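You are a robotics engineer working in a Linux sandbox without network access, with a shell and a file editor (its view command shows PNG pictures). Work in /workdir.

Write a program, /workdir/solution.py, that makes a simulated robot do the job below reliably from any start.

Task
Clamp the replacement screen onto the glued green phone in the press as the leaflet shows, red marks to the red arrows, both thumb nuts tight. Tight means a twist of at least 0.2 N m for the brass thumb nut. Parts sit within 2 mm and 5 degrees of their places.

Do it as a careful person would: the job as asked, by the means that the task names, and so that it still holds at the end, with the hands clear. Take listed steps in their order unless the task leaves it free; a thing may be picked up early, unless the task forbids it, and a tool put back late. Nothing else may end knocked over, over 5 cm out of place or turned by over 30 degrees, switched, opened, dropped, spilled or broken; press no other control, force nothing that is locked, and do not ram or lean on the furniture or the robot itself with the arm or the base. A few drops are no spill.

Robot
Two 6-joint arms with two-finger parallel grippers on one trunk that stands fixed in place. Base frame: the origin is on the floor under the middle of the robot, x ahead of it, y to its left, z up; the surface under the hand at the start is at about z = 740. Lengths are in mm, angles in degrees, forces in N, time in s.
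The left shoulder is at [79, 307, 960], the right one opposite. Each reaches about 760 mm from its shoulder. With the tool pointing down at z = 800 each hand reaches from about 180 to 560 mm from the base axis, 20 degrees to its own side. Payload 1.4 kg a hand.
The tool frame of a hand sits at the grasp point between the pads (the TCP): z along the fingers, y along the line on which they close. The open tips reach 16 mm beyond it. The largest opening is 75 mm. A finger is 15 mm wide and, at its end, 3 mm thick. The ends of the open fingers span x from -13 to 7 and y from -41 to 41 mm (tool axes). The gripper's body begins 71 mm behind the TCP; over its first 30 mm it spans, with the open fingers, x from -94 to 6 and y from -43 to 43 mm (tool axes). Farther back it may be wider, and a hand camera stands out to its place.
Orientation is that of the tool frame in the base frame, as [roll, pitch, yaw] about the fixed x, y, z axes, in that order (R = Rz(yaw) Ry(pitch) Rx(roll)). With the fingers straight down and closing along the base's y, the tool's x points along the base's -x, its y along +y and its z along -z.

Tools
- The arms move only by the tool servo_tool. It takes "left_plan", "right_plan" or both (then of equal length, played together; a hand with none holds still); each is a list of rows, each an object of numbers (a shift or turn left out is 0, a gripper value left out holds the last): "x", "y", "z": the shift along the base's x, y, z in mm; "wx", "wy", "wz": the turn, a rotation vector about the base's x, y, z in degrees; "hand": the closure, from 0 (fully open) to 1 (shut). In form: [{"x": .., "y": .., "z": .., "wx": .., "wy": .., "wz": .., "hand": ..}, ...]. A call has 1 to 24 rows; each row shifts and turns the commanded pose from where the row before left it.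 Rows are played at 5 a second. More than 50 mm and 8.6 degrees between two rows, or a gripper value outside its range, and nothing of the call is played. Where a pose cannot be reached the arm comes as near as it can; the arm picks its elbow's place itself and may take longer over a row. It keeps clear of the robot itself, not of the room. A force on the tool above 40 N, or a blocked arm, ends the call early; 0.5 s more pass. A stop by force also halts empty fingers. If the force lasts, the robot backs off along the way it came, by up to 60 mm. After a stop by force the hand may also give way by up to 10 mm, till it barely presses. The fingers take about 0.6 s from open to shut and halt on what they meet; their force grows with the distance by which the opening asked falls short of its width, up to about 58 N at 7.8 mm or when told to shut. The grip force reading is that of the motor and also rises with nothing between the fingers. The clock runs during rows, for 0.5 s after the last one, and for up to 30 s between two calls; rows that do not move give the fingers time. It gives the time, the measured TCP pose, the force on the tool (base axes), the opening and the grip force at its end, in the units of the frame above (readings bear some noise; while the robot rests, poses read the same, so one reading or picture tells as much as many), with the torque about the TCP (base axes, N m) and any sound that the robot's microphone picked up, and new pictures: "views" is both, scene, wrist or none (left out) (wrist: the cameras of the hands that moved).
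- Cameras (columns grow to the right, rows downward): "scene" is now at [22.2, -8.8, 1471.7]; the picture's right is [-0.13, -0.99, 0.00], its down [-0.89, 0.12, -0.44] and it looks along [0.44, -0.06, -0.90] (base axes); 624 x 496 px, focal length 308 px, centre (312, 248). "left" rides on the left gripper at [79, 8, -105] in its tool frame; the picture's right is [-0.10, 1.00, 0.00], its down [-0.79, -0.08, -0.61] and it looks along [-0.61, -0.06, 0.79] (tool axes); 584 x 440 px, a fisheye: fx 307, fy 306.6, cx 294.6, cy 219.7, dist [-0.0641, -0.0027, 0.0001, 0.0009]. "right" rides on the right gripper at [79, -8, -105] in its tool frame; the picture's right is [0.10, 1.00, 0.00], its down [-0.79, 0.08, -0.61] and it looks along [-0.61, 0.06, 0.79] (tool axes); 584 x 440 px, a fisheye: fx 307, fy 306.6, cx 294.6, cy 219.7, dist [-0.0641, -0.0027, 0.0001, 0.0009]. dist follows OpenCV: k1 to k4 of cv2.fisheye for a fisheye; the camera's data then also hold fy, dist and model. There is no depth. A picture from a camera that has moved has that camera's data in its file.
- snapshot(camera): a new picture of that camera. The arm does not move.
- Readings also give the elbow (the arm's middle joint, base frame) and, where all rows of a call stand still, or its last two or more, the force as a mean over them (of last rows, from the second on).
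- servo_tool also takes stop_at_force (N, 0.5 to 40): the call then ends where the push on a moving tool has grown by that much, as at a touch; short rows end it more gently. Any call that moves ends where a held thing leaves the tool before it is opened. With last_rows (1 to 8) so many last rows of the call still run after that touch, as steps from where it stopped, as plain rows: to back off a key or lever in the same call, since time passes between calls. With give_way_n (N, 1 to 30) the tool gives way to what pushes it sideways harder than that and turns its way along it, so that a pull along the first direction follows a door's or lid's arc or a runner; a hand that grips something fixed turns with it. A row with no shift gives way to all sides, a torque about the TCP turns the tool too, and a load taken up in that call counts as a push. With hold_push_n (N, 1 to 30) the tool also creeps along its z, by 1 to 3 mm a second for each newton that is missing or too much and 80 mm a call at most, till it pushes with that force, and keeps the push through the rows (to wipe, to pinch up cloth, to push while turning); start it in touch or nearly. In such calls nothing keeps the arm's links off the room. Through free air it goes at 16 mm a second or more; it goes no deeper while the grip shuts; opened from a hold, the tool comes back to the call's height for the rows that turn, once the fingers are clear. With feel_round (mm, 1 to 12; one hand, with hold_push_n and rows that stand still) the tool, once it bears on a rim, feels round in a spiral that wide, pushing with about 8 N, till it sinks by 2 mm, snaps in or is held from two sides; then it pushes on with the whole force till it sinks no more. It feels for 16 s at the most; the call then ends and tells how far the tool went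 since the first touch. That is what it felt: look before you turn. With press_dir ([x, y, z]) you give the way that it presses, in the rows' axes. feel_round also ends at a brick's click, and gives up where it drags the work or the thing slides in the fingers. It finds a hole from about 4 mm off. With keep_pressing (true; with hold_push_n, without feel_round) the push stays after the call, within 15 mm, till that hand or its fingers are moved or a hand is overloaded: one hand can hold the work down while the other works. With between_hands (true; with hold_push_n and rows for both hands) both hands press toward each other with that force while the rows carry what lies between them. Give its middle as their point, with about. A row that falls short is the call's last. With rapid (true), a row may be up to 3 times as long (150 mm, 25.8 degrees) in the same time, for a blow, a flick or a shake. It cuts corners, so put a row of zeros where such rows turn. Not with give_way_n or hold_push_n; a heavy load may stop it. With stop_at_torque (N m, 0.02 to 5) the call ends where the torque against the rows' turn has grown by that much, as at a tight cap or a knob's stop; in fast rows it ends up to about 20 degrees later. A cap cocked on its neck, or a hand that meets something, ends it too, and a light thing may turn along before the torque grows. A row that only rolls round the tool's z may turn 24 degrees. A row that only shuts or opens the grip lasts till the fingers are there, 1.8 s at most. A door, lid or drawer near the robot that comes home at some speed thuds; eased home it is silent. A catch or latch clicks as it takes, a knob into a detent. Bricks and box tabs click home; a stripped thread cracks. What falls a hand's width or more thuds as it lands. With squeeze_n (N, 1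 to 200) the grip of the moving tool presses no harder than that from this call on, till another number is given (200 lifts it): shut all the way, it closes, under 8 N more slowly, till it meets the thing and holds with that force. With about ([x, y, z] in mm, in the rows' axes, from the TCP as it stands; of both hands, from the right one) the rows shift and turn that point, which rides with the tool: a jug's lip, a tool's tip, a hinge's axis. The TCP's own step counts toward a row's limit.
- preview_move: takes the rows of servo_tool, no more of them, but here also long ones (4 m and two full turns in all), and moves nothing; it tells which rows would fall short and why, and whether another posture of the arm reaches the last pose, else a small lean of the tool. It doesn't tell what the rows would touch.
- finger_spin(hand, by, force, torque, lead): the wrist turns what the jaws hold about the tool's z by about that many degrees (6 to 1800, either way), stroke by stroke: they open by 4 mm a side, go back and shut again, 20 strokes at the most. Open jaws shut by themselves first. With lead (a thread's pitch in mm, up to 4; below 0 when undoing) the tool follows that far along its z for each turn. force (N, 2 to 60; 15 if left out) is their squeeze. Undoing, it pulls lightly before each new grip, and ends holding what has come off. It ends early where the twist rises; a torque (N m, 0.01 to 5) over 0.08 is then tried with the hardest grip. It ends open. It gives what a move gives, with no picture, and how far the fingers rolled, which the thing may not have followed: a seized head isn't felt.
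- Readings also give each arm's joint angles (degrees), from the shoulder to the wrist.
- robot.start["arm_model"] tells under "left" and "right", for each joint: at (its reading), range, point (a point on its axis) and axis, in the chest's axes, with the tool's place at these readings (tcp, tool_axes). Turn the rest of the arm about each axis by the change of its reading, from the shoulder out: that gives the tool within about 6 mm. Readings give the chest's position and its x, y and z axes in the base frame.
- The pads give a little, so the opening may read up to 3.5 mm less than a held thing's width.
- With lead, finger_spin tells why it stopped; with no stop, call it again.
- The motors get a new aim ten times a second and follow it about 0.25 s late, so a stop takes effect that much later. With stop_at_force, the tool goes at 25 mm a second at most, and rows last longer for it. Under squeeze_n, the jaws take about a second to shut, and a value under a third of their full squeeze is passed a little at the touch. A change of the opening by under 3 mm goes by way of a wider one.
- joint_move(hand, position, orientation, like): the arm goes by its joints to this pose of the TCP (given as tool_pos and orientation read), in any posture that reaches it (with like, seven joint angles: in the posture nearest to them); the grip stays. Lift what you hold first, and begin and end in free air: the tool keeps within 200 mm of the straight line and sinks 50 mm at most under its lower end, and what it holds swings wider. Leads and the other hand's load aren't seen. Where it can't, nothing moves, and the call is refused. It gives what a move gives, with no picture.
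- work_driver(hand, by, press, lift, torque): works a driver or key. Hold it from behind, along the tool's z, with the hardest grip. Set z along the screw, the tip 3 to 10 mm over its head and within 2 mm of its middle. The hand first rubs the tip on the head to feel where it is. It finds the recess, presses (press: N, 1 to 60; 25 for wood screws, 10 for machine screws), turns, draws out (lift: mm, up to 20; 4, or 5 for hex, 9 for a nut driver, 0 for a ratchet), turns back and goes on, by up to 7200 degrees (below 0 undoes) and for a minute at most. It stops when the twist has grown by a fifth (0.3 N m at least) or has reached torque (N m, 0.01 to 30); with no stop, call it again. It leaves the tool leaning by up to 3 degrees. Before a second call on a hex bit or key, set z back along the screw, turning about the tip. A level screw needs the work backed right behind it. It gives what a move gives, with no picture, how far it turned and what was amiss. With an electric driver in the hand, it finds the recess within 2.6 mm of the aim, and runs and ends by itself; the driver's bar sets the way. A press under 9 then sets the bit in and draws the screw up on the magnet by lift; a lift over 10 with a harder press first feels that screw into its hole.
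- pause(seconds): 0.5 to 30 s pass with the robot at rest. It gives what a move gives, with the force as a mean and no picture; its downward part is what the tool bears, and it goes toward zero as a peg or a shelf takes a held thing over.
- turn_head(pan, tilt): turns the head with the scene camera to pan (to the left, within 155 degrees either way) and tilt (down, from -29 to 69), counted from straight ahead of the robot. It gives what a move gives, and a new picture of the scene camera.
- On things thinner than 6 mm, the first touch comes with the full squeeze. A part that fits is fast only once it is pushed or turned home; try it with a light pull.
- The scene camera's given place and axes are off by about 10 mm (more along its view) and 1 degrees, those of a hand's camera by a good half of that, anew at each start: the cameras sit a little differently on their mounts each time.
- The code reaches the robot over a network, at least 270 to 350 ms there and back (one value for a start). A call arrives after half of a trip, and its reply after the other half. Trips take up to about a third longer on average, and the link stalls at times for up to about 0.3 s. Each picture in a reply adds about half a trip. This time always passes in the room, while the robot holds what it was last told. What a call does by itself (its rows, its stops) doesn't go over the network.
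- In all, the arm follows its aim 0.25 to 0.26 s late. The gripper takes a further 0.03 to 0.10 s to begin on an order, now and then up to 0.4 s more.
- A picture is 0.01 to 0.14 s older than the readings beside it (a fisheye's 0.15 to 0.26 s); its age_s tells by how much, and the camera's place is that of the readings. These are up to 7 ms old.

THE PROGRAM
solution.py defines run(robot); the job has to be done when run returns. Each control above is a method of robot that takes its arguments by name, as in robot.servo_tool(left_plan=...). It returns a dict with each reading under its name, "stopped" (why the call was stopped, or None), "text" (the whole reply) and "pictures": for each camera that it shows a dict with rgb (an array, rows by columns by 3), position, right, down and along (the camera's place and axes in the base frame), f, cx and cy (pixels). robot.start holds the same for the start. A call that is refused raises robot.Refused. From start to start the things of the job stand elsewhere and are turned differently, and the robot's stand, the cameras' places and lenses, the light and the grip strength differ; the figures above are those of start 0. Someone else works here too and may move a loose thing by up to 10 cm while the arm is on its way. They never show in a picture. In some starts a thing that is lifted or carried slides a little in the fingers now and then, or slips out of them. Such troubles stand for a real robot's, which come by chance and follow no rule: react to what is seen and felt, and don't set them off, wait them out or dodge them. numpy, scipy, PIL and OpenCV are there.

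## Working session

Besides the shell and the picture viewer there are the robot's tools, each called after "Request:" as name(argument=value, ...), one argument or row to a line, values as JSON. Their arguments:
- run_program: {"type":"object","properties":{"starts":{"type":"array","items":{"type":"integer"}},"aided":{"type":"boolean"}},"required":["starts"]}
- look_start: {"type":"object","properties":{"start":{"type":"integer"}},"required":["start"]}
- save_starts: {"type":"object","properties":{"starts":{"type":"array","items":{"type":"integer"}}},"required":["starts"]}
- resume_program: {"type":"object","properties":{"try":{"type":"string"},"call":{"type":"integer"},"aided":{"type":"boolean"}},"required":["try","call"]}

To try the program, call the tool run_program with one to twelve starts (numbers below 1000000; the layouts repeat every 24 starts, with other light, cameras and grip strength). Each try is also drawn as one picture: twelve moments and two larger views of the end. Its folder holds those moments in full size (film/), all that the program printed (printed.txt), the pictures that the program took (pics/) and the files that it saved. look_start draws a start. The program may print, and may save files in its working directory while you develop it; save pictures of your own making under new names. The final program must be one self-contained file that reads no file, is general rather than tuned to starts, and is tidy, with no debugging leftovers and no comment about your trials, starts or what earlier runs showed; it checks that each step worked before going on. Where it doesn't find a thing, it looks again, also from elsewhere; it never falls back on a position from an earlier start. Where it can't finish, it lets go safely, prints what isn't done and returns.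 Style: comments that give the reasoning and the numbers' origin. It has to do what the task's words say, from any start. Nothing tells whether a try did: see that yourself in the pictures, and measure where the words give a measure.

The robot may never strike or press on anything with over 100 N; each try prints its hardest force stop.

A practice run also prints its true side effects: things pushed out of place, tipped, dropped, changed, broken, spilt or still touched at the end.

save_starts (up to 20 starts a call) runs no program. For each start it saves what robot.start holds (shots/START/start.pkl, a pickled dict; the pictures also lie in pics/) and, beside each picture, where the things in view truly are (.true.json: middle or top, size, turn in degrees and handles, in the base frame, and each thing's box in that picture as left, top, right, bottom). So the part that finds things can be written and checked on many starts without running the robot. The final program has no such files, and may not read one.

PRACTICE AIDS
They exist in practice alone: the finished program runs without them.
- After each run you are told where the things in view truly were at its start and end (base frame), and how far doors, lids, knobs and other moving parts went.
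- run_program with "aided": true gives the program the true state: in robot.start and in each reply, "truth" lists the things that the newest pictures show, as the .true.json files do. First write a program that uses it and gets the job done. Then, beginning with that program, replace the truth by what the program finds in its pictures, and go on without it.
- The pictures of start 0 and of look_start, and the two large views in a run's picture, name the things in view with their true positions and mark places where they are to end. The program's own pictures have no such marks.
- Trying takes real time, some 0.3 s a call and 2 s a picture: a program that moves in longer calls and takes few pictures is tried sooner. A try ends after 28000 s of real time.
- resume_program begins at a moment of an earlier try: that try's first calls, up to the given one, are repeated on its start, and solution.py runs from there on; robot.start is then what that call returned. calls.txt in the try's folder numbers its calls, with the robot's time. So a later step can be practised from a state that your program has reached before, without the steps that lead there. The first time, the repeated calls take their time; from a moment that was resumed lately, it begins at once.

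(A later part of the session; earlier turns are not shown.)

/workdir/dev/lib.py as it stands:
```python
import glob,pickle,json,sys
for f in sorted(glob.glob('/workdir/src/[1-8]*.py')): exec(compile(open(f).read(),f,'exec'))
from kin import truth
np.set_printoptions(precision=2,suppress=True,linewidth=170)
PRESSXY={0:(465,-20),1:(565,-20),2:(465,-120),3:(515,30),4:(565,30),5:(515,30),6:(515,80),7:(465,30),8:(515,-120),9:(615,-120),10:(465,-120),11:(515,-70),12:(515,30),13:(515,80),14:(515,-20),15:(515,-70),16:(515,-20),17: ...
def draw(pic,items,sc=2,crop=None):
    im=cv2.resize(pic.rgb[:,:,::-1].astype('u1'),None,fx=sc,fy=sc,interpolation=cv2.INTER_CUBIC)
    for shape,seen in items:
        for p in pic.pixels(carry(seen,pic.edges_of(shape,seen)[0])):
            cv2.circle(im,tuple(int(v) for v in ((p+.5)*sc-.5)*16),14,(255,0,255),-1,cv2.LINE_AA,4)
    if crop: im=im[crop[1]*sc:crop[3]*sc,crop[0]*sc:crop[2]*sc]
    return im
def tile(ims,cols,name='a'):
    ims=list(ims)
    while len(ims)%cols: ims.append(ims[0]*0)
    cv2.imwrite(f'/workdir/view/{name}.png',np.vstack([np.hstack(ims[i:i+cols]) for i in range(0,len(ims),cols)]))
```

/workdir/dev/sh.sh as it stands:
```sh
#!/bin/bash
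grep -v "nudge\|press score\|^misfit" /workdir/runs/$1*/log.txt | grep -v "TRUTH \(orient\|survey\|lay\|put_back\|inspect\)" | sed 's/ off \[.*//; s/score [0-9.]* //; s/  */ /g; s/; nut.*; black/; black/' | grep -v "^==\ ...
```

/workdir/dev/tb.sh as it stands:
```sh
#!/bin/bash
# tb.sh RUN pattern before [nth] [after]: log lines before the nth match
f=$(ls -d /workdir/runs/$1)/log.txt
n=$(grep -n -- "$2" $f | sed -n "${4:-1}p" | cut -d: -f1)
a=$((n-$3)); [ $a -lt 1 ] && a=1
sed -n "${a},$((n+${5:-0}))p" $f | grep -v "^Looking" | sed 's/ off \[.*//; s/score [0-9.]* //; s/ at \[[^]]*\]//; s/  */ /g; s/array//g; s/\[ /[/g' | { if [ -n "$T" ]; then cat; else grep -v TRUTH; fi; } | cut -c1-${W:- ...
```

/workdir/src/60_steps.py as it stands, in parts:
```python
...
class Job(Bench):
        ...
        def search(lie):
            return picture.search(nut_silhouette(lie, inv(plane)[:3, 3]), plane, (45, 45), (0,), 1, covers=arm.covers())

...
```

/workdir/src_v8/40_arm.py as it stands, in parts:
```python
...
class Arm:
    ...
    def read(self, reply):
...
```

```bash
cd /workdir && f=runs/054_start77/log.txt; c(){ sed -n "$1p" $f | grep -v "TRUTH" | sed 's/ off \[.*//; s/score [0-9.]* //; s/  */ /g' | cut -c1-190; }; c 207,236; c 237,372 | grep misfit | sed -n '1,8p;30,36p'; echo; c 659,672
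```

```text
drag [-49.62 -6.18] [-48.95 -6.84] [-47.9 -5.68] [array([4.7, 0. , 0. ])] [0]
== pick_part ['right', 'plate', <function Job.lay.<locals>.grip at 0x7fb09baa3c40>] call 164 t 318.1
 see#166 r plate share 0.98 hits 150 at [ 577.11 -209.7 758.26 0.13 0.52 -85.12] vs guess [ 3.89 -3.88 -2.74 -0.23 0.43 -0.12]
 see#168 r plate share 0.97 hits 145 at [ 578.21 -212.49 762.21 -0.07 0.05 -85.56] vs guess [ 2.31 -0.16 1.76 -0.08 -0.01 -0.24]
 nudge [-2.63 -1.03 -8.2 -0.09 0.59 -0.11] [ 8.19 68.38 46.42 63.05 -11.1 -85.6 ] [-0.06 1.09 -0.77 0.02 0.37 0.26] 0.7
 nudge [-1.8 -0.45 -5.03 0.04 0.48 0.05] [ 8.22 68.45 45.62 63.6 -11.31 -85.89] [-0.09 1.02 -1.43 0.59 -0.51 -0.21] 0.51
 nudge [-2.01 -0.34 -5.04 0.08 0.54 0.05] [ 8.21 68.47 45.57 63.73 -11.41 -85.91] [-0.09 1. -1.49 0.83 -0.41 -0.2 ] 0.4
 nudge [-1.96 -0.34 -5.15 0.08 0.53 0.05] [ 8.21 68.49 45.56 63.7 -11.41 -85.91] [-0.09 0.98 -1.53 0.9 -0.41 -0.19] 0.34
 nudge [-1.91 -0.33 -5.04 0.08 0.52 0.05] [ 8.21 68.48 45.55 63.7 -11.4 -85.91] [-0.08 0.99 -1.55 0.93 -0.41 -0.19] 0.31
 nudge [-1.86 -0.33 -5.04 0.08 0.52 0.05] [ 8.21 68.51 45.49 63.72 -11.4 -85.91] [-0.08 0.96 -1.48 0.89 -0.41 -0.2 ] 0.3
 nudge [-1.86 -0.32 -5.06 0.13 0.52 0.04] [ 8.18 68.51 45.49 63.72 -11.49 -85.91] [-0.05 0.96 -1.54 0.94 -0.32 -0.2 ] 0.27
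 nudge [-1.81 -0.32 -5.06 0.14 0.51 0.04] [ 8.18 68.51 45.48 63.71 -11.49 -85.91] [-0.05 0.96 -1.53 0.96 -0.32 -0.19] 0.27
 nudge [-1.81 -0.32 -4.95 0.14 0.51 0.04] [ 8.18 68.5 45.48 63.72 -11.49 -85.91] [-0.05 0.97 -1.54 0.96 -0.32 -0.2 ] 0.26
 nudge [-1.75 -0.32 -4.95 0.14 0.5 0.04] [ 8.18 68.51 45.47 63.7 -11.49 -85.91] [-0.05 0.96 -1.51 0.95 -0.32 -0.19] 0.26
 nudge [-1.75 -0.32 -4.95 0.14 0.5 0.04] [ 8.18 68.51 45.47 63.7 -11.49 -85.91] [-0.05 0.96 -1.52 0.96 -0.32 -0.19] 0.26
 nudge [-1.7 -0.32 -4.73 0.14 0.49 0.03] [ 8.18 68.52 45.4 63.74 -11.49 -85.9 ] [-0.05 0.95 -1.46 0.92 -0.32 -0.2 ] 0.26
 settle in 13 calls, to call 181 [-3.4 -0.64 -4.25 0.25 0.89 0.07]
 nudge [-0.6 -0. -1.31 0.17 0.34 0.05] [ 8.2 68.69 44.36 64.34 -11.5 -85.91] [-0.08 0.78 -0.43 0.34 -0.32 -0.2 ] 0.26
 nudge [-0.54 0.15 -1.2 0.17 0.32 0.07] [ 8.23 68.68 44.34 64.32 -11.51 -85.91] [-0.11 0.79 -0.67 0.35 -0.31 -0.2 ] 0.15
 nudge [-0.59 -0.38 -1.27 0.06 0.33 -0.01] [ 8.19 68.69 44.36 64.34 -11.3 -85.81] [-0.07 0.78 -0.75 0.34 0.34 0.37] 0.11
 settle in 4 calls, to call 185 [-1.31 -0.28 -1.29 0.41 0.65 -0.16]
shut plate 53.7 [-0.07 -2.46 -8.4 ] blocked
== place_part ['right', 'plate'] call 186 t 352.7
 see#189 r plate share 0.95 hits 124 at [419.15 38.05 817.75 -2.06 0.4 -91.36] vs guess [ 0.1 0. 0.75 -0.48 -0.53 0. ]
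 see#189 r press share 1.00 hits 87 at [465.34 43.69 755.83 0.65 -0.77 -91.46] vs guess [-3.01 0.08 1.33 0.9 -0.07 -0. ]
 see#189 r press share 1.00 hits 87 at [465.17 40.66 755.12 -0.32 0.15 -91.5 ] vs guess [ 0.03 -0.01 0.62 -0.29 -0.11 -0.01]
 see#191 r plate share 0.92 hits 121 at [464.9 40.35 804.83 0.25 0.26 -91.75] vs guess [-0.01 -0.03 0.09 -0.17 -0.03 -0.05]
 see#191 r press share 1.00 hits 67 at [466.82 38.7 753.66 0.17 -0.53 -91.63] vs guess [ 1.95 1.69 -0.84 0.45 -0.22 -0.12]
misfit [ 0.61 -2.89 23.42 -0.45 0.07 0.25] [ 0.63 -5.85 -2.88 -0.22 0.02 0.5 ] [-6.5 -4.3 -2.1] [-0.3 0.54 -0.61 -0.22 0.69 -0.39]
misfit [ 1.07 -1.08 23.63 0.23 -0.14 -0.16] [ 2.55 -2.49 -2.43 0.26 -0.17 -0.31] [ 1. -0.5 -1.3] [-0.31 0.55 -1.16 0.11 0.68 0.19]
misfit [ 0.9 -0.23 24.8 -0.22 -0.02 -0.18] [ 3.12 -1.97 -1.45 0.06 -0.23 -0.34] [-0.2 -0.3 -3.6] [-0.29 -1.26 -0.82 -0.09 0.68 0.19]
misfit [-0.22 -0.26 25.02 -0.18 0.47 0.16] [ 0.73 -1.44 -1.49 -0.17 0.41 0.3 ] [-0.4 -0.1 -2.9] [-0.18 -1.18 -1.11 0.12 0.12 -0.1 ]
misfit [ 0.65 -0.15 24.27 -0.56 0.38 0.12] [ 1.96 -1.32 -1.97 -0.2 0.28 0.23] [-2.5 -2.1 -1.9] [-0.16 -1.25 -1.07 0.19 0.01 -0.1 ]
misfit [ 0.76 -0.7 24.66 -0.28 0.4 -0.19] [ 2.2 -2.01 -1.75 -0.23 0.29 -0.34] [-1. -0.7 -2.7] [-0.19 -1.29 -1.01 0.26 0.02 0.26]
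misfit [ 0.77 -0.56 24.83 -0.37 0.48 -0.19] [ 2.56 -2. -1.49 -0.27 0.3 -0.34] [ 2.1 1.7 -2.6] [-0.2 -1.23 -0.98 0.23 0.02 0.26]
misfit [ 0.75 -0.4 24.94 -0.47 0.43 -0.19] [ 2.47 -1.86 -1.46 -0.27 0.29 -0.33] [ 2.2 0.4 -2.4] [-0.19 -1.22 -1. 0.23 0.02 0.26]
misfit [ 2.76 -2.7 23.25 -0.3 -0.05 -0.08] [ 3.2 -3.1 -3.02 -0.32 0.09 -0.1 ] [-0.2 -0.5 0.8] [-0.17 1.17 -1.51 0.84 -0.58 0.32]
misfit [ 2.78 -2.79 23.27 -0.18 -0.05 -0.08] [ 3.19 -3.11 -2.99 -0.28 0.09 -0.1 ] [ 0.3 -0.4 0.7] [-0.17 1.17 -1.51 0.84 -0.58 0.32]
misfit [ 2.76 -2.8 23.28 -0.17 -0.06 -0.08] [ 3.16 -3.09 -2.97 -0.29 0.07 -0.1 ] [0.1 0.5 0.4] [-0.17 1.17 -1.51 0.84 -0.58 0.32]
misfit [ 2.76 -2.68 23.26 -0.28 -0.07 -0.09] [ 3.16 -3.01 -2.97 -0.28 0.07 -0.11] [-0.2 1. 0.5] [-0.17 1.17 -1.51 0.84 -0.58 0.32]
misfit [ 2.8 -2.68 23.28 -0.29 -0.05 -0.1 ] [ 3.13 -2.98 -2.96 -0.29 0.06 -0.12] [-0.1 0. 0.3] [-0.17 1.17 -1.51 0.84 -0.58 0.32]
misfit [ 2.78 -2.62 23.27 -0.37 -0.08 -0.11] [ 3.13 -2.94 -2.95 -0.31 0.05 -0.13] [0. 0.5 1. ] [-0.17 1.17 -1.51 0.84 -0.58 0.32]
misfit [ 2.8 -2.63 23.29 -0.37 -0.06 -0.11] [ 3.1 -2.89 -2.94 -0.32 0.07 -0.13] [0.1 0.3 0.3] [-0.16 1.17 -1.51 0.84 -0.55 0.32]

misfit [-0.48 1.53 26.37 0.11 0.8 -0.12] [ 0.96 0.76 -0.43 0.08 0.57 -0.18] [ 6.9 4.7 -1.3] [-0.11 -1.34 -1.08 -0.24 -0.39 0.2 ]
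 see#489 r plate share 0.87 hits 108 at [460.21 37.77 789.45 -0.41 0.75 -91.82] vs guess [ 0.01 0.03 0. -0.34 -0.05 -0. ]
 see#489 r press share 0.93 hits 72 at [460.62 39. 753.32 -0.22 0.25 -91.78] vs guess [ 0.24 -1.56 -1.18 -0.3 0.01 0.12]
lowered [ 1.23 -0.56 15.12 -0.44 0.2 -0.04] 15.533466593087983 [ 1.8 0.3 -0.6]
 nudge [-0.42 0.23 -3.48 0.04 0.02 0.04] [ 37.82 61.65 54.62 53.71 -13.11 -50.2 ] [ 0.1 0.98 -0.57 0.75 0.51 0.34] -0.24
 nudge [-0.42 0.19 -3.18 -0.09 -0.07 0.04] [ 37.99 61.6 54.63 53.74 -12.6 -50.1 ] [-0.07 1.04 -1.71 1.83 0.37 0.24] 0.08
 nudge [-0.36 0.06 -3.38 -0.11 -0.07 0.03] [ 37.95 61.65 54.59 53.77 -12.58 -50.11] [-0.03 0.98 -1.56 1.7 0.67 0.25] 0.23
 settle in 4 calls, to call 493 [-0.98 -0.13 -5.06 -0.32 -0.17 0.03]
== inspect ['right', 'plate'] call 493 t 792.8
 see#495 r press share 1.00 hits 158 at [462.25 41.04 754.95 -0.1 0.14 -91.62] vs guess [-1.85 0. 0.45 -0.15 0.02 0.19]
 see#495 r plate share 0.86 hits 127 at [461.99 38.06 776.04 0.29 0.33 -92.05] vs guess [ 1.02 -0.22 0.35 0.12 0.43 -0.31]
RESULT plate [ 1.02 -0.22 0.35 0.12 0.43 -0.31]
```

```bash
cd /workdir && grep "^shut plate" runs/054_start72/log.txt; W=190 dev/tb.sh 054_start72 "TROUBLE" 140 | grep misfit | sed -n '1,6p;30,40p'; grep -h "^shut.*blocked" runs/054*/log.txt
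```

```text
shut plate 53.5 [ 0.79 -0.29 -5.41] 
shut plate 53.6 [-0.23  1.18 -5.82] 
misfit [-0.07 0.28 27.79 -0.32 0.55 0.16] [1.25 -2.17 0.22 -0.31 -0.18 0.32] [1.9 1.5 -2.5] [0.17 -1.51 0.91 -1.1 0.4 -0.28]
misfit [-0.33 0.16 28.23 -0.35 0.07 0.11] [0.84 -2.36 0.47 -0.45 -0.65 0.21] [1.8 1.9 -1.7] [0.14 -1.5 0.9 -0.89 0.38 -0.28]
misfit [0.41 -0.19 27.33 -0.63 0.26 0.18] [1.68 -2.79 -0.21 -0.46 -0.38 0.35] [2.6 2.1 -1.1] [0.18 -1.49 0.7 -0.79 0.54 -0.28]
misfit [0.47 -0.23 27.34 -0.66 0.31 0.22] [1.5 -2.66 -0.3 -0.52 -0.34 0.41] [1.6 0.3 -2.4] [0.19 -1.5 0.69 -0.98 0.54 -0.28]
misfit [0.44 -0.15 27.09 -0.65 0.22 0.07] [1.83 -2.48 -0.32 -0.49 -0.33 0.12] [1.2 1. -2. ] [0.14 -1.5 0.69 -0.99 0.57 0.36]
misfit [0.42 -0.17 27.14 -0.58 0.16 0.05] [1.8 -2.38 -0.3 -0.48 -0.35 0.1 ] [1.3 0.6 -2.4] [0.14 -1.5 0.69 -0.98 0.57 0.36]
misfit [0.56 -0.08 27.98 -0.4 0.24 -0.05] [1.96 -1.58 0.36 -0.6 -0.23 -0.07] [1.1 0.1 -2.9] [0.08 -1.29 0.52 -1.04 0.49 0.26]
misfit [0.33 -0.1 28.17 -0.22 0.01 -0.05] [1.67 -1.61 0.47 -0.5 -0.47 -0.06] [0.4 1.2 -2.4] [0.08 -1.29 0.52 -1.05 0.49 0.26]
misfit [0.32 -0.05 28.19 -0.24 -0.01 -0.05] [1.65 -1.56 0.48 -0.5 -0.48 -0.06] [0.3 0.4 -1. ] [0.08 -1.29 0.52 -1.03 0.49 0.26]
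misfit [0.36 0.02 28.32 -0.28 0.03 -0.04] [1.67 -1.58 0.56 -0.47 -0.49 -0.04] [0.6 0.7 -2.3] [0.09 -1.29 0.53 -1.02 0.49 0.26]
misfit [0.37 -0. 28.28 -0.27 0.07 -0.05] [1.64 -1.55 0.51 -0.47 -0.42 -0.06] [1.3 0.3 -1.7] [0.09 -1.26 0.48 -0.99 0.49 0.25]
misfit [0.38 0.11 28.29 -0.33 0.1 -0.04] [1.59 -1.49 0.5 -0.44 -0.4 -0.04] [0. 0.4 -3.2] [0.09 -1.26 0.48 -1.03 0.49 0.25]
misfit [0.38 0.07 28.34 -0.34 0.09 -0.04] [1.56 -1.48 0.51 -0.49 -0.41 -0.05] [0.9 0.2 -1.6] [0.09 -1.26 0.48 -1.02 0.49 0.25]
misfit [0.57 0.12 28.15 -0.49 0.29 -0.07] [1.84 -1.38 0.45 -0.6 -0.17 -0.08] [0.9 0.5 -2.1] [0.09 -1.25 0.48 -1.03 0.49 0.25]
misfit [0.53 0.19 28.15 -0.51 0.28 -0.09] [1.8 -1.32 0.46 -0.58 -0.16 -0.11] [1.7 -0.2 -1.7] [0.09 -1.25 0.48 -1.04 0.49 0.25]
misfit [0.29 0.23 28.38 -0.42 0.05 -0.07] [1.52 -1.34 0.58 -0.5 -0.41 -0.09] [0.4 -0.2 -1.6] [0.09 -1.25 0.48 -1.03 0.49 0.25]
misfit [0.52 0.26 28.28 -0.55 0.27 -0.1 ] [1.77 -1.29 0.55 -0.59 -0.2 -0.11] [0.9 0.7 -2.4] [0.09 -1.23 0.46 -0.99 0.49 0.25]
shut screen 54.2 [ 0.45 -0.61 -0.18] blocked
shut plate 53.7 [-0.07 -2.46 -8.4 ] blocked
shut plate 53.7 [  0.73  -3.88 -11.13] blocked
shut plate 53.5 [ 0.38 -3.17 -7.75] blocked
```

```bash
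cd /workdir && f=runs/054_start77/log.txt; c(){ sed -n "$1p" $f | grep -v "TRUTH" | sed 's/score [0-9.]* //; s/  */ /g' | cut -c1-220; }; c 150,208; sed -n '150,166p' runs/054_start77/calls.txt | cut -c1-250; grep -rh "joints allow" runs/*/log.txt runs/*/printed.txt 2>/dev/null | head -3 | cut -c1-500
```

```text
== lay ['plate'] call 111 t 223.6
== pick_part ['right', 'plate', <function Job.lay.<locals>.grip at 0x7fb09baa3c40>] call 112 t 225.8
== shelve_nut [[368.0, -136.0, 755.0]] call 112 t 225.8
== pick_nut ['right', [368.0, -136.0, 755.0], 0, 8.0] call 113 t 227.4
 see#115 r nut share 0.91 hits 32 at [ 362.09 -137.48 756.11 0.01 -0.02 26.7 ] vs guess [-5.27 1.55 1.11 0. -0.03 -0. ] off [ 0.24 -0.36 1.13 0.63 3.09 -0.34]
 see#117 r nut share 0.86 hits 30 at [ 361.78 -135.71 754.12 -0.01 0.02 27.32] vs guess [ 0.54 1.72 -0.88 -0.01 0.02 0. ] off [ 0.24 -0.36 1.13 0.63 3.09 -0.34]
 nudge [-0.64 0. 0.83 -0.01 0.01 0.01] [ 24.08 38.25 105.91 34.48 -3.09 0.4 ] [ 0.12 1.04 0.01 -0.31 0.38 0.29] 0.06
 settle in 1 calls, to call 118 [-1.28 0.01 0.75 -0.01 0.02 0.02]
shut nut 25.9 [-1.5 1.04 -7.07] 
== set_down ['right', [469.0, -277.0, 769.0]] call 119 t 240.7
 nudge [-0.33 -0.12 -0.43 -0.07 0.02 -0.05] [-1.2 51.64 78.72 48.35 -3. 0.6 ] [-0.22 1.01 -0.03 -0.1 -0.09 0.17] 0.23
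 settle in 2 calls, to call 121 [-1. -0.35 -0.65 -0.2 0.06 -0.16]
== shelve_nut [[363.0, -312.0, 755.0]] call 122 t 251.1
== pick_nut ['right', [363.0, -312.0, 755.0], 0, 8.0] call 123 t 252.6
 see#125 r nut share 0.97 hits 34 at [ 356.29 -309.63 755.32 0. 0.01 -4.18] vs guess [-6.87 1.87 0.32 0. 0.01 -0. ] off [ 0.24 -0.36 1.13 0.63 3.09 -0.34]
 see#127 r nut share 0.86 hits 30 at [ 355.67 -308.05 754.61 -0.02 0.02 -3.98] vs guess [-0.73 1.54 -0.39 -0.02 0.02 0. ] off [ 0.24 -0.36 1.13 0.63 3.09 -0.34]
 nudge [-1.48 -0.16 -0.06 0.1 0.2 -0.03] [ -7.77 33.11 115.5 30.37 -3.22 0.2 ] [ 0.4 1.11 -0.05 -0.45 0.51 0.48] 0.28
 nudge [-0.84 0.32 -1.57 0.23 0.06 -0. ] [ -7.72 33.33 115.49 29.95 -3.49 0.2 ] [ 0.35 0.89 -0.4 -0.4 -0.29 0.49] 0.35
 nudge [-1.27 0.22 -1.82 0.09 0.19 0.05] [ -7.6 33.4 115.49 30.07 -3.2 0.2 ] [ 0.23 0.82 -0.87 0.56 0.25 0.49] 0.25
 nudge [-1.31 0.46 -1.49 0.09 0.19 0.04] [ -7.52 33.33 115.51 30.12 -3.19 0.3 ] [ 0.15 0.89 -1.1 0.9 0.24 0.39] 0.18
 nudge [-1.43 0.18 -1.44 -0.02 0.25 0.05] [ -7.51 33.37 115.45 30.23 -3. 0.3 ] [ 0.14 0.85 -0.94 0.69 0.36 0.39] 0.18
 nudge [-1.37 0.18 -1.45 -0.02 0.25 0.05] [ -7.5 33.38 115.44 30.22 -3. 0.3 ] [ 0.14 0.84 -0.99 0.77 0.36 0.39] 0.16
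 nudge [-1.32 0.18 -1.45 -0.02 0.24 0.05] [ -7.5 33.38 115.43 30.21 -3. 0.3 ] [ 0.13 0.84 -0.98 0.78 0.36 0.39] 0.15
 nudge [-1.27 0.18 -1.45 -0.02 0.23 0.05] [ -7.5 33.38 115.42 30.2 -3. 0.3 ] [ 0.13 0.84 -0.98 0.8 0.36 0.39] 0.14
 nudge [-1.27 0.18 -1.45 -0.02 0.23 0.05] [ -7.5 33.38 115.42 30.2 -3. 0.3 ] [ 0.13 0.84 -0.98 0.8 0.36 0.39] 0.14
 nudge [-1.22 0.18 -1.45 -0.02 0.22 0.05] [ -7.5 33.39 115.41 30.19 -3. 0.3 ] [ 0.13 0.83 -0.97 0.81 0.36 0.39] 0.14
 nudge [-1.16 0.18 -1.46 -0.02 0.21 0.05] [ -7.5 33.39 115.4 30.18 -3. 0.3 ] [ 0.13 0.83 -0.97 0.83 0.36 0.39] 0.13
 nudge [-1.16 0.18 -1.46 -0.02 0.21 0.05] [ -7.5 33.39 115.4 30.18 -3. 0.3 ] [ 0.13 0.83 -0.97 0.83 0.36 0.39] 0.13
 settle in 13 calls, to call 140 [-2.23 0.37 -1.31 -0.03 0.39 0.11]
shut nut 25.9 [-1.6 -0.08 -9.36] 
== set_down ['right', [463.0, -213.0, 767.0]] call 141 t 277.6
 nudge [-1.16 -0.19 0.11 -0.02 0.17 -0.04] [ 7.83 51.52 79.44 48.35 -3.11 0.4 ] [ 0.22 1.07 -0.22 -0.53 0.11 -0.09] 0.13
 nudge [-0.81 -0.16 -1.09 -0.01 0.1 -0. ] [ 7.83 51.75 79.43 47.94 -3.11 0.3 ] [ 0.22 0.84 -0.21 -0.81 0.11 0.01] 0.27
 nudge [-0.6 -0.22 -0.91 -0.02 0.11 -0.01] [ 7.8 51.86 79.15 48.13 -3.1 0.3 ] [ 0.25 0.73 -0.45 0.25 0.1 0.02] 0.19
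 settle in 4 calls, to call 145 [-1.8 -0.66 -1.37 -0.05 0.33 -0.04]
== slide_board ['black board', [-50.0, -6.0, 0.0]] call 146 t 290.4
 see#148 r black board share 0.80 hits 91 at [ 536.23 -208.82 745.02 -0.13 -0.24 -85.01] vs guess [ 1.98 -5.59 -0.98 0.06 -0.24 -0.01] off [ 0.24 -0.36 1.13 0.63 3.09 -0.34]
 nudge [-0.95 -0.54 1.98 0.04 0.13 -0.01] [ 2.78 61.15 60.35 51.35 -3.39 -1.6 ] [ 0.01 1.48 -0.59 -0.34 -0.26 -0.17] 0.09
 nudge [-1.01 -0.47 -1.94 0.06 0.01 -0.03] [ 2.79 61.18 61.21 50.23 -3.4 -1.5 ] [-0.01 1.45 -0.15 -0.33 -0.7 0.38] 0.51
 nudge [-0.98 -0.46 -1.85 0.1 0. -0.04] [ 2.76 61.17 61.2 50.23 -3.49 -1.5 ] [ 0.02 1.45 -0.74 -0.33 -0.9 0.38] 0.65
 nudge [-0.94 -0.4 -1.76 0.11 -0.01 -0.03] [ 2.78 61.15 61.22 50.2 -3.49 -1.5 ] [ 0. 1.47 -0.99 -0.3 -1.03 0.38] 0.7
 nudge [-0.94 -0.39 -1.77 0.15 -0.01 -0.04] [ 2.75 61.15 61.22 50.2 -3.58 -1.51] [ 0.03 1.47 -0.95 -0.3 -0.89 0.38] 0.7
 nudge [-0.94 -0.42 -1.77 0.15 -0.01 -0.04] [ 2.74 61.15 61.22 50.2 -3.58 -1.51] [ 0.04 1.47 -0.96 -0.3 -0.96 0.38] 0.7
 settle in 7 calls, to call 155 [-2.82 -1.26 -1.77 0.3 -0.02 -0.13]
rib 7.6
drag [-49.62 -6.18] [-8.93 -1.11] [-4.11 0.06] [array([7.9, 0.7, 1.4])] [1]
drag [-49.62 -6.18] [-17.85 -2.34] [-13.28 -1.36] [array([ 5.4, 1.6, -1.3])] [1]
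drag [-49.62 -6.18] [-26.77 -3.52] [-22.48 -2.16] [array([6.1, 1.1, 0.5])] [0]
drag [-49.62 -6.18] [-35.67 -4.84] [-32.01 -3.64] [array([ 5.5, 0.4, -1.4])] [1]
drag [-49.62 -6.18] [-44.58 -6.13] [-42.32 -4.99] [array([ 6.4, 1.3, -0.7])] [0]
drag [-49.62 -6.18] [-48.95 -6.84] [-47.9 -5.68] [array([4.7, 0. , 0. ])] [0]
150 298.3 s servo_tool
151 299.5 s servo_tool
152 300.8 s servo_tool
153 302.1 s servo_tool
154 303.4 s servo_tool
155 304.6 s servo_tool
156 307.1 s servo_tool
157 308.2 s servo_tool
158 309.3 s servo_tool
159 310.3 s servo_tool
160 311.4 s servo_tool
161 312.5 s servo_tool
162 313.5 s servo_tool
163 315.0 s servo_tool
164 318.1 s servo_tool
165 323.6 s servo_tool
166 324.0 s snapshot
right joints allow a turn about the tool's z of: [100.0, -130.0]
['clock: 295.5', 'right_tool_pos: [553.4, -237.9, 810.6]', 'right_orientation: [-179.3, 12.6, -80.1]', 'right_force: [-4.7, -1.8, 7.2]', 'right_torque: [0.04, -0.3, 0.0]', 'right_gripper_width: 74.9', 'right_grip_force: 0.0', 'right_joint angles: [7.9, 58.7, 0.0, 54.2, 66.8, 77.3, -91.8]', 'right_elbow: [302.4, -267.2, 1094.2]', "right joints allow a turn about the tool's z of: [50.0, -20.0]"]
```

```bash
cd /workdir && cat > dev/a58.py <<'E'
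import sys,glob,re,numpy as np
np.set_printoptions(precision=2,suppress=True,linewidth=190)
for f in sorted(glob.glob('runs/'+sys.argv[1]+'/log.txt')):
    D={0:[],1:[]};prev=None
    for l in open(f):
        if l.startswith('    nudge'):
            e,q,g=[np.array(x.split(),float) for x in re.findall(r'\[([^\]]*)\]',l)]
            if prev is not None: D[int(side=='right')].append((q+g-prev,q-prev,g))
            prev=q
        else:
            prev=None;m=re.match(r"== \w+ \['(left|right)",l)
            if m: side=m[1]
            if l.startswith('== slide_press'): side='left'
    d=np.array(D[1]);out=f.split('start')[1][:-8]
    for j in (1,2,3):
        dr,mv,g=d[:,0,j],d[:,1,j],d[:,2,j]
        st=dr[np.abs(mv)<.12];up=g[mv>.25];dn=g[mv<-.25]
        out+=' | stuck %5.2f %5.2f after %5.2f %5.2f'%(st.min(),st.max(),np.median(dn) if len(dn) else np.nan,np.median(up) if len(up) else np.nan)
    print(out,len(d))
E
python dev/a58.py '054*'
```

```text
71 | stuck  0.49  0.98 after -0.96  0.81 | stuck -1.41 -0.82 after -0.31  0.20 | stuck  0.51  1.22 after -0.02  0.44 22
72 | stuck -1.98  1.19 after -1.59  0.59 | stuck -1.29  0.42 after -0.26  0.41 | stuck -0.64  1.04 after -0.25  0.17 26
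73 | stuck -1.67  1.36 after -1.26  0.79 | stuck -0.78  0.27 after -0.30  0.28 | stuck -0.89  0.39 after -0.42  0.11 29
74 | stuck  0.51  1.24 after   nan  0.72 | stuck -1.06  0.36 after -0.57  0.51 | stuck -1.21  0.87 after -0.35  0.33 11
75 | stuck -1.34  0.90 after -1.78  0.48 | stuck -0.38  0.30 after -0.22  0.34 | stuck -1.39  0.35 after -0.32  0.25 24
76 | stuck -1.64  1.59 after -0.87  0.75 | stuck -1.31  0.36 after -0.33  0.29 | stuck -1.17  0.78 after -0.45  0.23 70
77 | stuck -1.76  1.66 after -1.51  0.71 | stuck -1.87  0.28 after -0.74 -0.08 | stuck -1.26  1.86 after -0.43  0.58 81
78 | stuck -2.22  0.86 after   nan  0.66 | stuck  0.83  1.59 after -0.20  0.52 | stuck -0.92 -0.06 after -0.59  0.04 24
79 | stuck -1.58  1.18 after   nan  0.52 | stuck -0.97  1.17 after -0.43  0.30 | stuck -1.04  0.48 after -0.47  0.25 19
80 | stuck -0.99  1.92 after -1.11  0.50 | stuck -0.91  0.36 after -0.29  0.11 | stuck -1.28 -0.09 after -0.41  0.34 18
81 | stuck  0.25  1.02 after -0.17  0.74 | stuck -1.48  0.43 after -0.54  0.27 | stuck -0.79  1.00 after -0.40  0.45 37
82 | stuck  0.76  0.76 after -0.73  0.53 | stuck  0.39  0.50 after -0.40 -0.01 | stuck -0.87 -0.72 after -0.41  0.15 8
```

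```bash
cd /workdir && cat > dev/a59.py <<'E'
import sys,glob,re,numpy as np
np.set_printoptions(precision=2,suppress=True,linewidth=190)
D=[]
for f in sorted(glob.glob('runs/04[5679]*/log.txt')+glob.glob('runs/054*/log.txt')):
    prev=None
    for l in open(f):
        if l.startswith('    nudge'):
            e,q,g=[np.array(x.split(),float) for x in re.findall(r'\[([^\]]*)\]',l)]
            if prev is not None and pe[2]<2.5: D.append((q+g-prev,q-prev,g,q+g-prev-pg,q,k*np.ones(6)))
            k=0 if prev is None else k+1
            prev,pg,pe=q,g,e
        else: prev=None
d=np.array(D)
for j in (1,2,3,4):
    print('joint',j)
    dr,mv,g,da,q,k=d[:,:,j].T
    for a in np.arange(-2.4,2.4,.3):
        m=(dr>=a)&(dr<a+.3)&(np.abs(da)>.05)&(k<3)
        if m.sum()>2:
            go=np.abs(mv[m])>.15
            print('  drive %.1f n %3d moved %.2f lag after %.2f sd %.2f | stuck aim-step %.2f'%(a+.15,m.sum(),go.mean(),g[m][go].mean() if go.any() else 0,g[m][go].std() if go.any() else 0,np.abs(da[m][~go]).mean() if (~go).any() else 0))
E
python dev/a59.py
```

```text
joint 1
  drive -2.2 n   3 moved 0.67 lag after -1.70 sd 0.21 | stuck aim-step 2.16
  drive -2.0 n   8 moved 0.62 lag after -1.51 sd 0.19 | stuck aim-step 0.96
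  drive -1.7 n  41 moved 0.76 lag after -1.32 sd 0.17 | stuck aim-step 1.37
  drive -1.4 n  34 moved 0.41 lag after -1.11 sd 0.15 | stuck aim-step 1.75
  drive -1.1 n   6 moved 0.50 lag after -0.97 sd 0.02 | stuck aim-step 2.05
  drive 0.7 n   7 moved 0.57 lag after 0.47 sd 0.11 | stuck aim-step 1.23
  drive 1.0 n  23 moved 0.87 lag after 0.57 sd 0.18 | stuck aim-step 1.98
  drive 1.3 n  20 moved 0.95 lag after 0.72 sd 0.19 | stuck aim-step 0.39
  drive 1.6 n  13 moved 0.92 lag after 0.81 sd 0.21 | stuck aim-step 0.44
joint 2
  drive -1.7 n  13 moved 0.69 lag after -1.03 sd 0.43 | stuck aim-step 0.45
  drive -1.4 n  50 moved 0.76 lag after -0.51 sd 0.31 | stuck aim-step 0.53
  drive -1.1 n 129 moved 0.79 lag after -0.41 sd 0.24 | stuck aim-step 0.44
  drive -0.8 n 196 moved 0.85 lag after -0.34 sd 0.24 | stuck aim-step 0.52
  drive -0.5 n  79 moved 0.82 lag after -0.26 sd 0.17 | stuck aim-step 0.47
  drive 0.4 n  21 moved 1.00 lag after 0.29 sd 0.09 | stuck aim-step 0.00
  drive 0.7 n  97 moved 0.97 lag after 0.33 sd 0.16 | stuck aim-step 0.47
  drive 1.0 n  53 moved 0.92 lag after 0.42 sd 0.20 | stuck aim-step 0.27
  drive 1.3 n  24 moved 0.96 lag after 0.53 sd 0.28 | stuck aim-step 0.57
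  drive 1.6 n   6 moved 1.00 lag after 0.69 sd 0.30 | stuck aim-step 0.00
joint 3
  drive -2.0 n   8 moved 1.00 lag after -1.10 sd 0.53 | stuck aim-step 0.00
  drive -1.7 n  34 moved 0.94 lag after -0.80 sd 0.29 | stuck aim-step 0.33
  drive -1.4 n  72 moved 0.89 lag after -0.77 sd 0.25 | stuck aim-step 0.26
  drive -1.1 n 103 moved 0.91 lag after -0.54 sd 0.25 | stuck aim-step 0.25
  drive -0.8 n  61 moved 0.79 lag after -0.40 sd 0.21 | stuck aim-step 0.30
  drive -0.5 n  15 moved 0.80 lag after -0.19 sd 0.22 | stuck aim-step 0.24
  drive 0.4 n  90 moved 0.72 lag after 0.17 sd 0.16 | stuck aim-step 0.72
  drive 0.7 n 162 moved 0.78 lag after 0.32 sd 0.21 | stuck aim-step 0.62
  drive 1.0 n 106 moved 0.80 lag after 0.43 sd 0.24 | stuck aim-step 0.53
  drive 1.3 n  18 moved 0.94 lag after 0.57 sd 0.39 | stuck aim-step 0.35
  drive 1.6 n   3 moved 0.67 lag after 0.94 sd 0.20 | stuck aim-step 0.10
  drive 1.9 n   4 moved 0.75 lag after 0.78 sd 0.23 | stuck aim-step 1.11
joint 4
  drive -1.4 n   3 moved 1.00 lag after -0.59 sd 0.05 | stuck aim-step 0.00
  drive -1.1 n  40 moved 0.88 lag after -0.49 sd 0.16 | stuck aim-step 0.41
  drive -0.8 n 109 moved 0.72 lag after -0.40 sd 0.12 | stuck aim-step 0.31
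  drive -0.5 n  67 moved 0.61 lag after -0.28 sd 0.08 | stuck aim-step 0.44
  drive 0.4 n  62 moved 0.68 lag after 0.30 sd 0.07 | stuck aim-step 0.47
  drive 0.7 n 158 moved 0.68 lag after 0.40 sd 0.11 | stuck aim-step 0.29
  drive 1.0 n  39 moved 0.77 lag after 0.54 sd 0.16 | stuck aim-step 0.23
  drive 1.3 n   3 moved 0.67 lag after 0.66 sd 0.08 | stuck aim-step 1.55
  drive 1.6 n   3 moved 0.67 lag after 0.82 sd 0.39 | stuck aim-step 0.27
```

```bash
cd /workdir && cat > dev/a60.py <<'E'
import sys,glob,re,numpy as np
np.set_printoptions(precision=1,suppress=True,linewidth=190)
def pos(l,n):
    m=re.search(n+r' (-?\d+),(-?\d+),(\d+)',l);return np.array(m.groups(),float) if m else None
for f in sorted(glob.glob('runs/'+sys.argv[1]+'/log.txt')):
    L=open(f).read().split('\n');k=[i for i,l in enumerate(L) if l.startswith('RESULT plate')]
    if not k: continue
    k=k[-1];a=[i for i,l in enumerate(L[:k]) if l.startswith('RESULT pad')][-1]
    def rel(ls):
        v=[pos(l,'pad')-pos(l,'phone') for l in ls if 'TRUTH' in l and pos(l,'pad') is not None and pos(l,'phone') is not None]
        u=np.unique([np.r_[pos(l,'pad')[:2],pos(l,'phone')[:2]] for l in ls if 'TRUTH' in l and pos(l,'pad') is not None and pos(l,'phone') is not None],axis=0)
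        return (u[:,:2]-u[:,2:]).mean(0)
    sh=[l for l in L[:k] if l.startswith('shut plate')][-1];z=pos([l for l in L[:k] if 'TRUTH place_part' in l][-1],'plate')
    r=np.array(L[a][L[a].index('[')+1:-1].split(),float)
    print(f.split('start')[1][:-8],'seen',np.array([r[1],-r[0]]),'before',rel(L[a:k-8]),'after',rel(L[k:]),'release',z is not None and z[2]-771,'depth',sh.split(']')[0].split()[-1])
E
python dev/a60.py '054*'; python dev/a60.py '049*'; cat dev/ov.py | head -30
```

```text
71 seen [0.6 0.6] before [1. 1.] after [1.5 0.5] release 5.0 depth -3.12
72 seen [0.  0.7] before [0. 0.] after [0.3 0. ] release 5.0 depth -5.82
73 seen [-0.2  0.4] before [-1.  0.] after [-0.3  0. ] release 1.0 depth -7.15
74 seen [-0.1  0.5] before [1. 0.] after [ 0.8 -0.5] release 4.0 depth -5.4
75 seen [-0.   0.2] before [0. 0.] after [0.2 0.2] release 5.0 depth -6.67
76 seen [0.2 0.8] before [1. 0.] after [0.4 0.8] release 4.0 depth -5.61
77 seen [-0.3 -0.2] before [0. 0.] after [ 1.8 -0.5] release 2.0 depth -7.75
78 seen [0.  0.7] before [0. 0.] after [0. 0.] release 6.0 depth -5.52
79 seen [0.6 0.3] before [ 0. -1.] after [ 0.6 -0.4] release 3.0 depth -5.69
80 seen [0.9 1.3] before [1. 1.] after [1.  0.3] release 4.0 depth -4.97
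81 seen [0.8 1. ] before [1. 1.] after [1.  0.7] release 5.0 depth -6.75
82 seen [-0.3  0.3] before [-1.  0.] after [-1.  0.] release 5.0 depth -5.41
49 seen [0.2 0.3] before [1. 0.] after [0.5 0. ] release 3.0 depth -2.77
50 seen [-1.   0.3] before [-1. -1.] after [-1.3 -0.7] release 5.0 depth -4.91
59 seen [-0.8  0.6] before [-1. -1.] after [-0.7 -0.7] release 3.0 depth -4.57
61 seen [0.3 0.2] before [1. 0.] after [ 0.3 -0.3] release 4.0 depth -6.24
65 seen [-0.1  0.4] before [0. 0.] after [ 0.  -0.2] release 4.0 depth -5.22
66 seen [-0.1  0.8] before [0. 0.] after [0.  0.7] release 6.0 depth -6.59
67 seen [0.4 1.6] before [0. 2.] after [0.  1.3] release 4.0 depth -5.46
68 seen [0.6 0.6] before [1. 0.] after [1.2 0.5] release 5.0 depth -5.7
69 seen [0.2 0.3] before [1. 0.] after [0.6 0.2] release 5.0 depth -7.3
70 seen [-0.5  0.8] before [0. 0.] after [-1.2  0.6] release 2.0 depth -3.81
# usage: ov.py run scale cols crop|- overlay(0/1) n n n
import sys,os
sys.path.insert(0,'/workdir/dev')
from lib import *
def load_run(run):
    d=glob.glob(f'/workdir/runs/{run}')[0];L=pickle.load(open(d+'/log.pkl','rb'))
    return d,L
def load_pic(d,L,n):
    if os.path.exists(f'{d}/p{n}.pkl'): return Picture(pickle.load(open(f'{d}/p{n}.pkl','rb')))
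    if os.path.exists(f'{d}/order.pkl'):
        order=pickle.load(open(f'{d}/order.pkl','rb'));files=[f for f in sorted(glob.glob(d+'/pics/*.png'),key=lambda f:int(os.path.basename(f).split('_')[0])) if '/000_' not in f]
        f=files[order.index(n)-len(order)]
    else:
        ns=sorted({e['n'] for e in L});files=[f for f in sorted(glob.glob(d+'/pics/*.png')) if '/000_' not in f and 'scene' not in f][2:]
        f=files[ns.index(n)]
    j=json.load(open(f[:-3]+'json'));j['rgb']=cv2.imread(f)[:,:,::-1]
    return Picture(j)
SH={v.name:v for v in list(globals().values()) if isinstance(v,Shape)}
if __name__=='__main__':
    d,L=load_run(sys.argv[1]);sc=int(sys.argv[2]);crop=None if sys.argv[4]=='-' else list(map(int,sys.argv[4].split(',')))
    ims=[]
    for n in map(int,sys.argv[6:]):
        p=load_pic(d,L,n)
        im=np.ascontiguousarray(draw(p,[(SH[e['shape']],e['seen']) for e in L if e['n']==n and sys.argv[5]=='1' and e['shape'] in SH],sc,crop));cv2.putText(im,str(n),(3,16),0,.6,(0,255,0),2);ims.append(im)
    H=max(i.shape[0] for i in ims);W=max(i.shape[1] for i in ims)
    tile([cv2.copyMakeBorder(i,0,H-i.shape[0],0,W-i.shape[1],0) for i in ims],int(sys.argv[3]))
```

```bash
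cd /workdir && python dev/ov.py 054_start77 2 1 - 0 495 && cp view/a.png view/b.png; n=$(grep -B2 "RESULT plate" runs/054_start78/log.txt | grep -o "see#[0-9]*" | tail -1 | cut -c5-); python dev/ov.py 054_start78 2 1 - 0 $n; python -c "
import cv2,numpy as np
a,b=cv2.imread('view/b.png'),cv2.imread('view/a.png');cv2.imwrite('view/a.png',np.hstack([a[100:700,300:900],b[100:700,300:900]]))"
```

```text
(no output)
```

View /workdir/view/a.png

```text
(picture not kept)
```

```bash
cd /workdir && T=1 W=230 dev/tb.sh 054_start78 "TROUBLE.*rib" 16 1; W=200 dev/tb.sh 054_start78 "TROUBLE.*rib" 8 2;  W=200 dev/tb.sh 054_start78 "^rib" 6 3; for s in 76 78; do W=160 dev/tb.sh 054_start$s "TROUBLE.*settled" 13 1 | grep "lowered\|RESULT\|misfit"; done; W=160 dev/tb.sh 054_start81 "TROUBLE" 60 1 | grep -v "nudge\|^drag"
```

```text
RESULT pad [-0.6 -0.05 0.2 0.05 -0.2 0.03]
 TRUTH inspect phone 464,27,758 -91 t0; screen 464,27,760 -91 t0; pad 464,27,765 -91 t0; plate 637,-225,757 -88 t0; nut 616,117,747 -88 t0; nut 473,-297,753 -118 t0; base 464,27,765 -91 t0; grey 422,354,746 -86 t0; black 553,-228,
== pick_part ['right', 'plate', <function Job.lay.<locals>.grip at 0x7f58f8960360>] call 242 t 480.4
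 TRUTH pick_part phone 464,27,758 -91 t0; screen 464,27,760 -91 t0; pad 464,27,765 -91 t0; plate 637,-225,757 -88 t0; nut 616,117,747 -88 t0; nut 473,-297,753 -118 t0; base 464,27,765 -91 t0; grey 422,354,746 -86 t0; black 553,-22
== slide_board ['black board', [-60.0, -7.0, 0.0]] call 242 t 480.4
 see#244 r black board share 0.86 hits 107 vs guess [-3.54 -2.25 -0.7 0.29 0.26 0.03]
 nudge [1.57 -0.09 5.85 0.09 -0.36 -0.07] [3.86 62.56 55.99 51.61 -0.09 0.4 ] [-0.07 0.35 1.55 -0.91 0.5 0.25] -0.44
 nudge [1.02 0.12 3.1 0.14 -0.23 -0.05] [3.9 62.64 56.49 51.28 -0.2 0.4 ] [-0.12 0.27 1.51 -0.97 -0.39 0.24] -0.39
 nudge [0.76 0.08 2.24 0.12 -0.15 0.05] [3.92 62.73 56.53 51.32 -0.21 0.1 ] [-0.14 0.18 1.32 -0.92 -0.38 -0.21] -0.41
 nudge [0.69 0.15 2.05 0.12 -0.11 0.06] [3.95 62.78 56.47 51.39 -0.22 0.1 ] [-0.16 0.13 1.2 -0.86 -0.38 -0.21] -0.48
 nudge [0.93 -0.09 1.92 0.07 -0.18 0. ] [3.89 62.83 56.4 51.3 -0.1 0.2 ] [-0.1 0.08 1.18 -0.68 0.4 0.38] -0.53
 nudge [0.76 -0.09 1.94 0.07 -0.13 0.01] [3.89 62.8 56.46 51.36 -0.1 0.2 ] [-0.11 0.11 1.03 -0.75 0.4 0.55] -0.59
 settle in 7 calls, to call 251 [2.28 -0.28 1.84 0.14 -0.25 0.02]
rib 0.1
 TRUTH slide_board phone 464,27,758 -91 t0; screen 464,27,760 -91 t0; pad 464,27,765 -91 t0; plate 637,-225,757 -88 t0; nut 616,117,747 -88 t0; nut 473,-297,753 -118 t0; black 553,-228,747 -88 t0; grey 422,354,746 -86 t0; base 464
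 TRUTH lay phone 464,27,758 -91 t0; screen 464,27,760 -91 t0; pad 464,27,765 -91 t0; plate 637,-225,757 -88 t0; nut 616,117,747 -88 t0; nut 473,-297,753 -118 t0; black 553,-228,747 -88 t0; grey 422,354,746 -86 t0; base 464,27,765 
TROUBLE call 252 the fingers have missed the rib of the black board | work lay slide_board
== slide_board ['black board', [-59.0, -8.0, 0.0]] call 261 t 534.3
 see#263 r black board share 0.88 hits 109 vs guess [3.18 -2.09 -0.26 0.38 -0.3 -0.46]
 nudge [1.34 0.43 6.7 0.14 -0.23 0.1 ] [4.12 62.93 55.28 52.25 -0.11 0.2 ] [-0.24 0.09 1.95 -1.44 0.67 0.6 ] -0.59
 nudge [0.62 0.15 0.94 0.04 -0.13 0.02] [4.09 63.04 56.43 51.21 0.1 0.4 ] [-0.21 -0.02 1.05 -0.62 0.79 0.55] -0.6
 settle in 2 calls, to call 265 [1.87 0.45 0.94 0.09 -0.26 0.07]
rib 0.1
TROUBLE call 266 the fingers have missed the rib of the black board | work lay slide_board
== slide_board ['black board', [-60.0, -8.0, 0.0]] call 275 t 581.6
 see#277 r black board share 0.86 hits 101 vs guess [2.24 -3.43 -0.05 0.42 0.06 -0.27]
 nudge [1.41 0.18 8.42 0.08 -0.41 0. ] [4.13 58.4 63.53 45.13 0.19 0.5 ] [-0.19 0.66 1.09 -0.9 0.5 0.35] -0.67
 nudge [-0.18 0.02 0.74 0.1 -0.1 0.03] [4.09 58.56 65.06 44.05 0.1 0.4 ] [-0.15 0.5 1.07 -1.1 0.58 -0.36] -0.29
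 settle in 2 calls, to call 279 [-0.53 0.07 0.74 0.2 -0.2 0.08]
rib 7.1
misfit [-1.53 1.48 7.23 0.15 0.01 -0.51] [-0.57 0.29 0.3 -0.09 -0.22 -0.93] [-0.5 -1.3 -1.2] [-0.08 -1.34 -0.14 -0.23 -0.49 0.37]
lowered [-0.51 0.21 3.92 -0.24 -0.37 -0.62] 4.39446916009294 [-1.6 -1.9 -0.5]
RESULT pad [0.34 3.76 0.58 -0.61 -0.21 1.71]
misfit [-1.06 0.93 5.57 0.01 0.46 0.28] [-0.19 -0.45 0.25 -0.28 0.15 0.46] [-1.5 -1.6 -0.4] [-0.14 -1.21 0.31 -0.18 -0.54 0.03]
lowered [-0.9 0.39 0.81 -0.45 0.12 0.25] 1.14124001840962 [1.5 0.1 0.8]
RESULT pad [-2.3 1.11 0.16 0.03 -0.21 0.31]
 settle in 2 calls, to call 93 [0.08 -0.34 0.69 -0.13 -0.41 -0.1 ]
== pick_part ['left', 'screen', <function Job.lay.<locals>.grip at 0x7f5cda303c40>] call 94 t 205.6
 see#96 l screen share 0.81 hits 131 vs guess [5.86 1.36 2.02 0. 0.07 -0.11]
== put_back ['left', 'screen'] call 96 t 207.5
 see#98 l grey board share 0.93 hits 103 vs guess [2.45 2.96 0.66 0.54 -0.47 -0.04]
== pick_part ['left', 'screen', <function Job.put_back.<locals>.grip at 0x7f5cc5c79bc0>] call 98 t 214.5
 see#100 l screen share 0.81 hits 130 vs guess [-2.27 1.83 0.18 -0.26 -0.14 0.31]
 see#102 l screen share 0.91 hits 141 vs guess [-1.36 -2.63 0.23 0.46 -0.08 -0.01]
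 settle in 3 calls, to call 105 [-1.82 0.15 -0.73 0.19 0.38 -0.15]
shut screen 54.0 [0.72 -0.71 0.15] 
== set_down ['left', [601.0, 212.0, 768.0]] call 106 t 230.7
 settle in 1 calls, to call 107 [-0.29 0.22 0.61 -0.12 0.15 0.15]
== pick_part ['left', 'screen', <function Job.lay.<locals>.grip at 0x7f5cda303c40>] call 108 t 238.6
== put_back ['left', 'screen'] call 108 t 238.6
 see#110 l grey board share 0.81 hits 90 vs guess [3.12 2.18 0.82 0.87 -0.75 0.33]
== pick_part ['left', 'screen', <function Job.put_back.<locals>.grip at 0x7f5cc5c79bc0>] call 110 t 244.3
 see#112 l screen share 0.80 hits 129 vs guess [2.07 1.5 2.21 0.45 -0.26 0.21]
 see#114 l screen share 0.89 hits 137 vs guess [-0.5 -1.81 0.86 0.47 -0.02 0. ]
 settle in 2 calls, to call 116 [1.59 -0.44 0.6 0.32 -0.42 0.13]
shut screen 54.2 [2.05 2.95 0.2 ] 
== set_down ['left', [604.0, 211.0, 768.0]] call 117 t 259.5
 settle in 4 calls, to call 121 [-0.71 -0.14 1.19 -0.15 0.08 0.12]
== pick_part ['left', 'screen', <function Job.lay.<locals>.grip at 0x7f5cda303c40>] call 122 t 271.1
== put_back ['left', 'screen'] call 122 t 271.1
 see#124 l grey board share 0.94 hits 103 vs guess [-0.04 0.09 0.79 0.72 -0.63 0.34]
== pick_part ['left', 'screen', <function Job.put_back.<locals>.grip at 0x7f5cc5c780e0>] call 124 t 276.8
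 see#126 l screen share 0.80 hits 129 vs guess [0.82 3.56 2.32 0.25 -0.17 0.04]
 see#128 l screen share 0.91 hits 141 vs guess [0.02 -0.21 -0.25 -0.01 -0. -0.02]
 settle in 1 calls, to call 129 [-0.53 -0.22 0.32 0.01 0.11 0.03]
shut screen 53.9 [0.61 -2.44 -3.94] 
== set_down ['left', [604.0, 211.0, 768.0]] call 130 t 291.0
 settle in 2 calls, to call 132 [1.42 0.07 -0.01 -0.02 -0.13 0.11]
TROUBLE call 133 the screen lies out of reach | work lay
```

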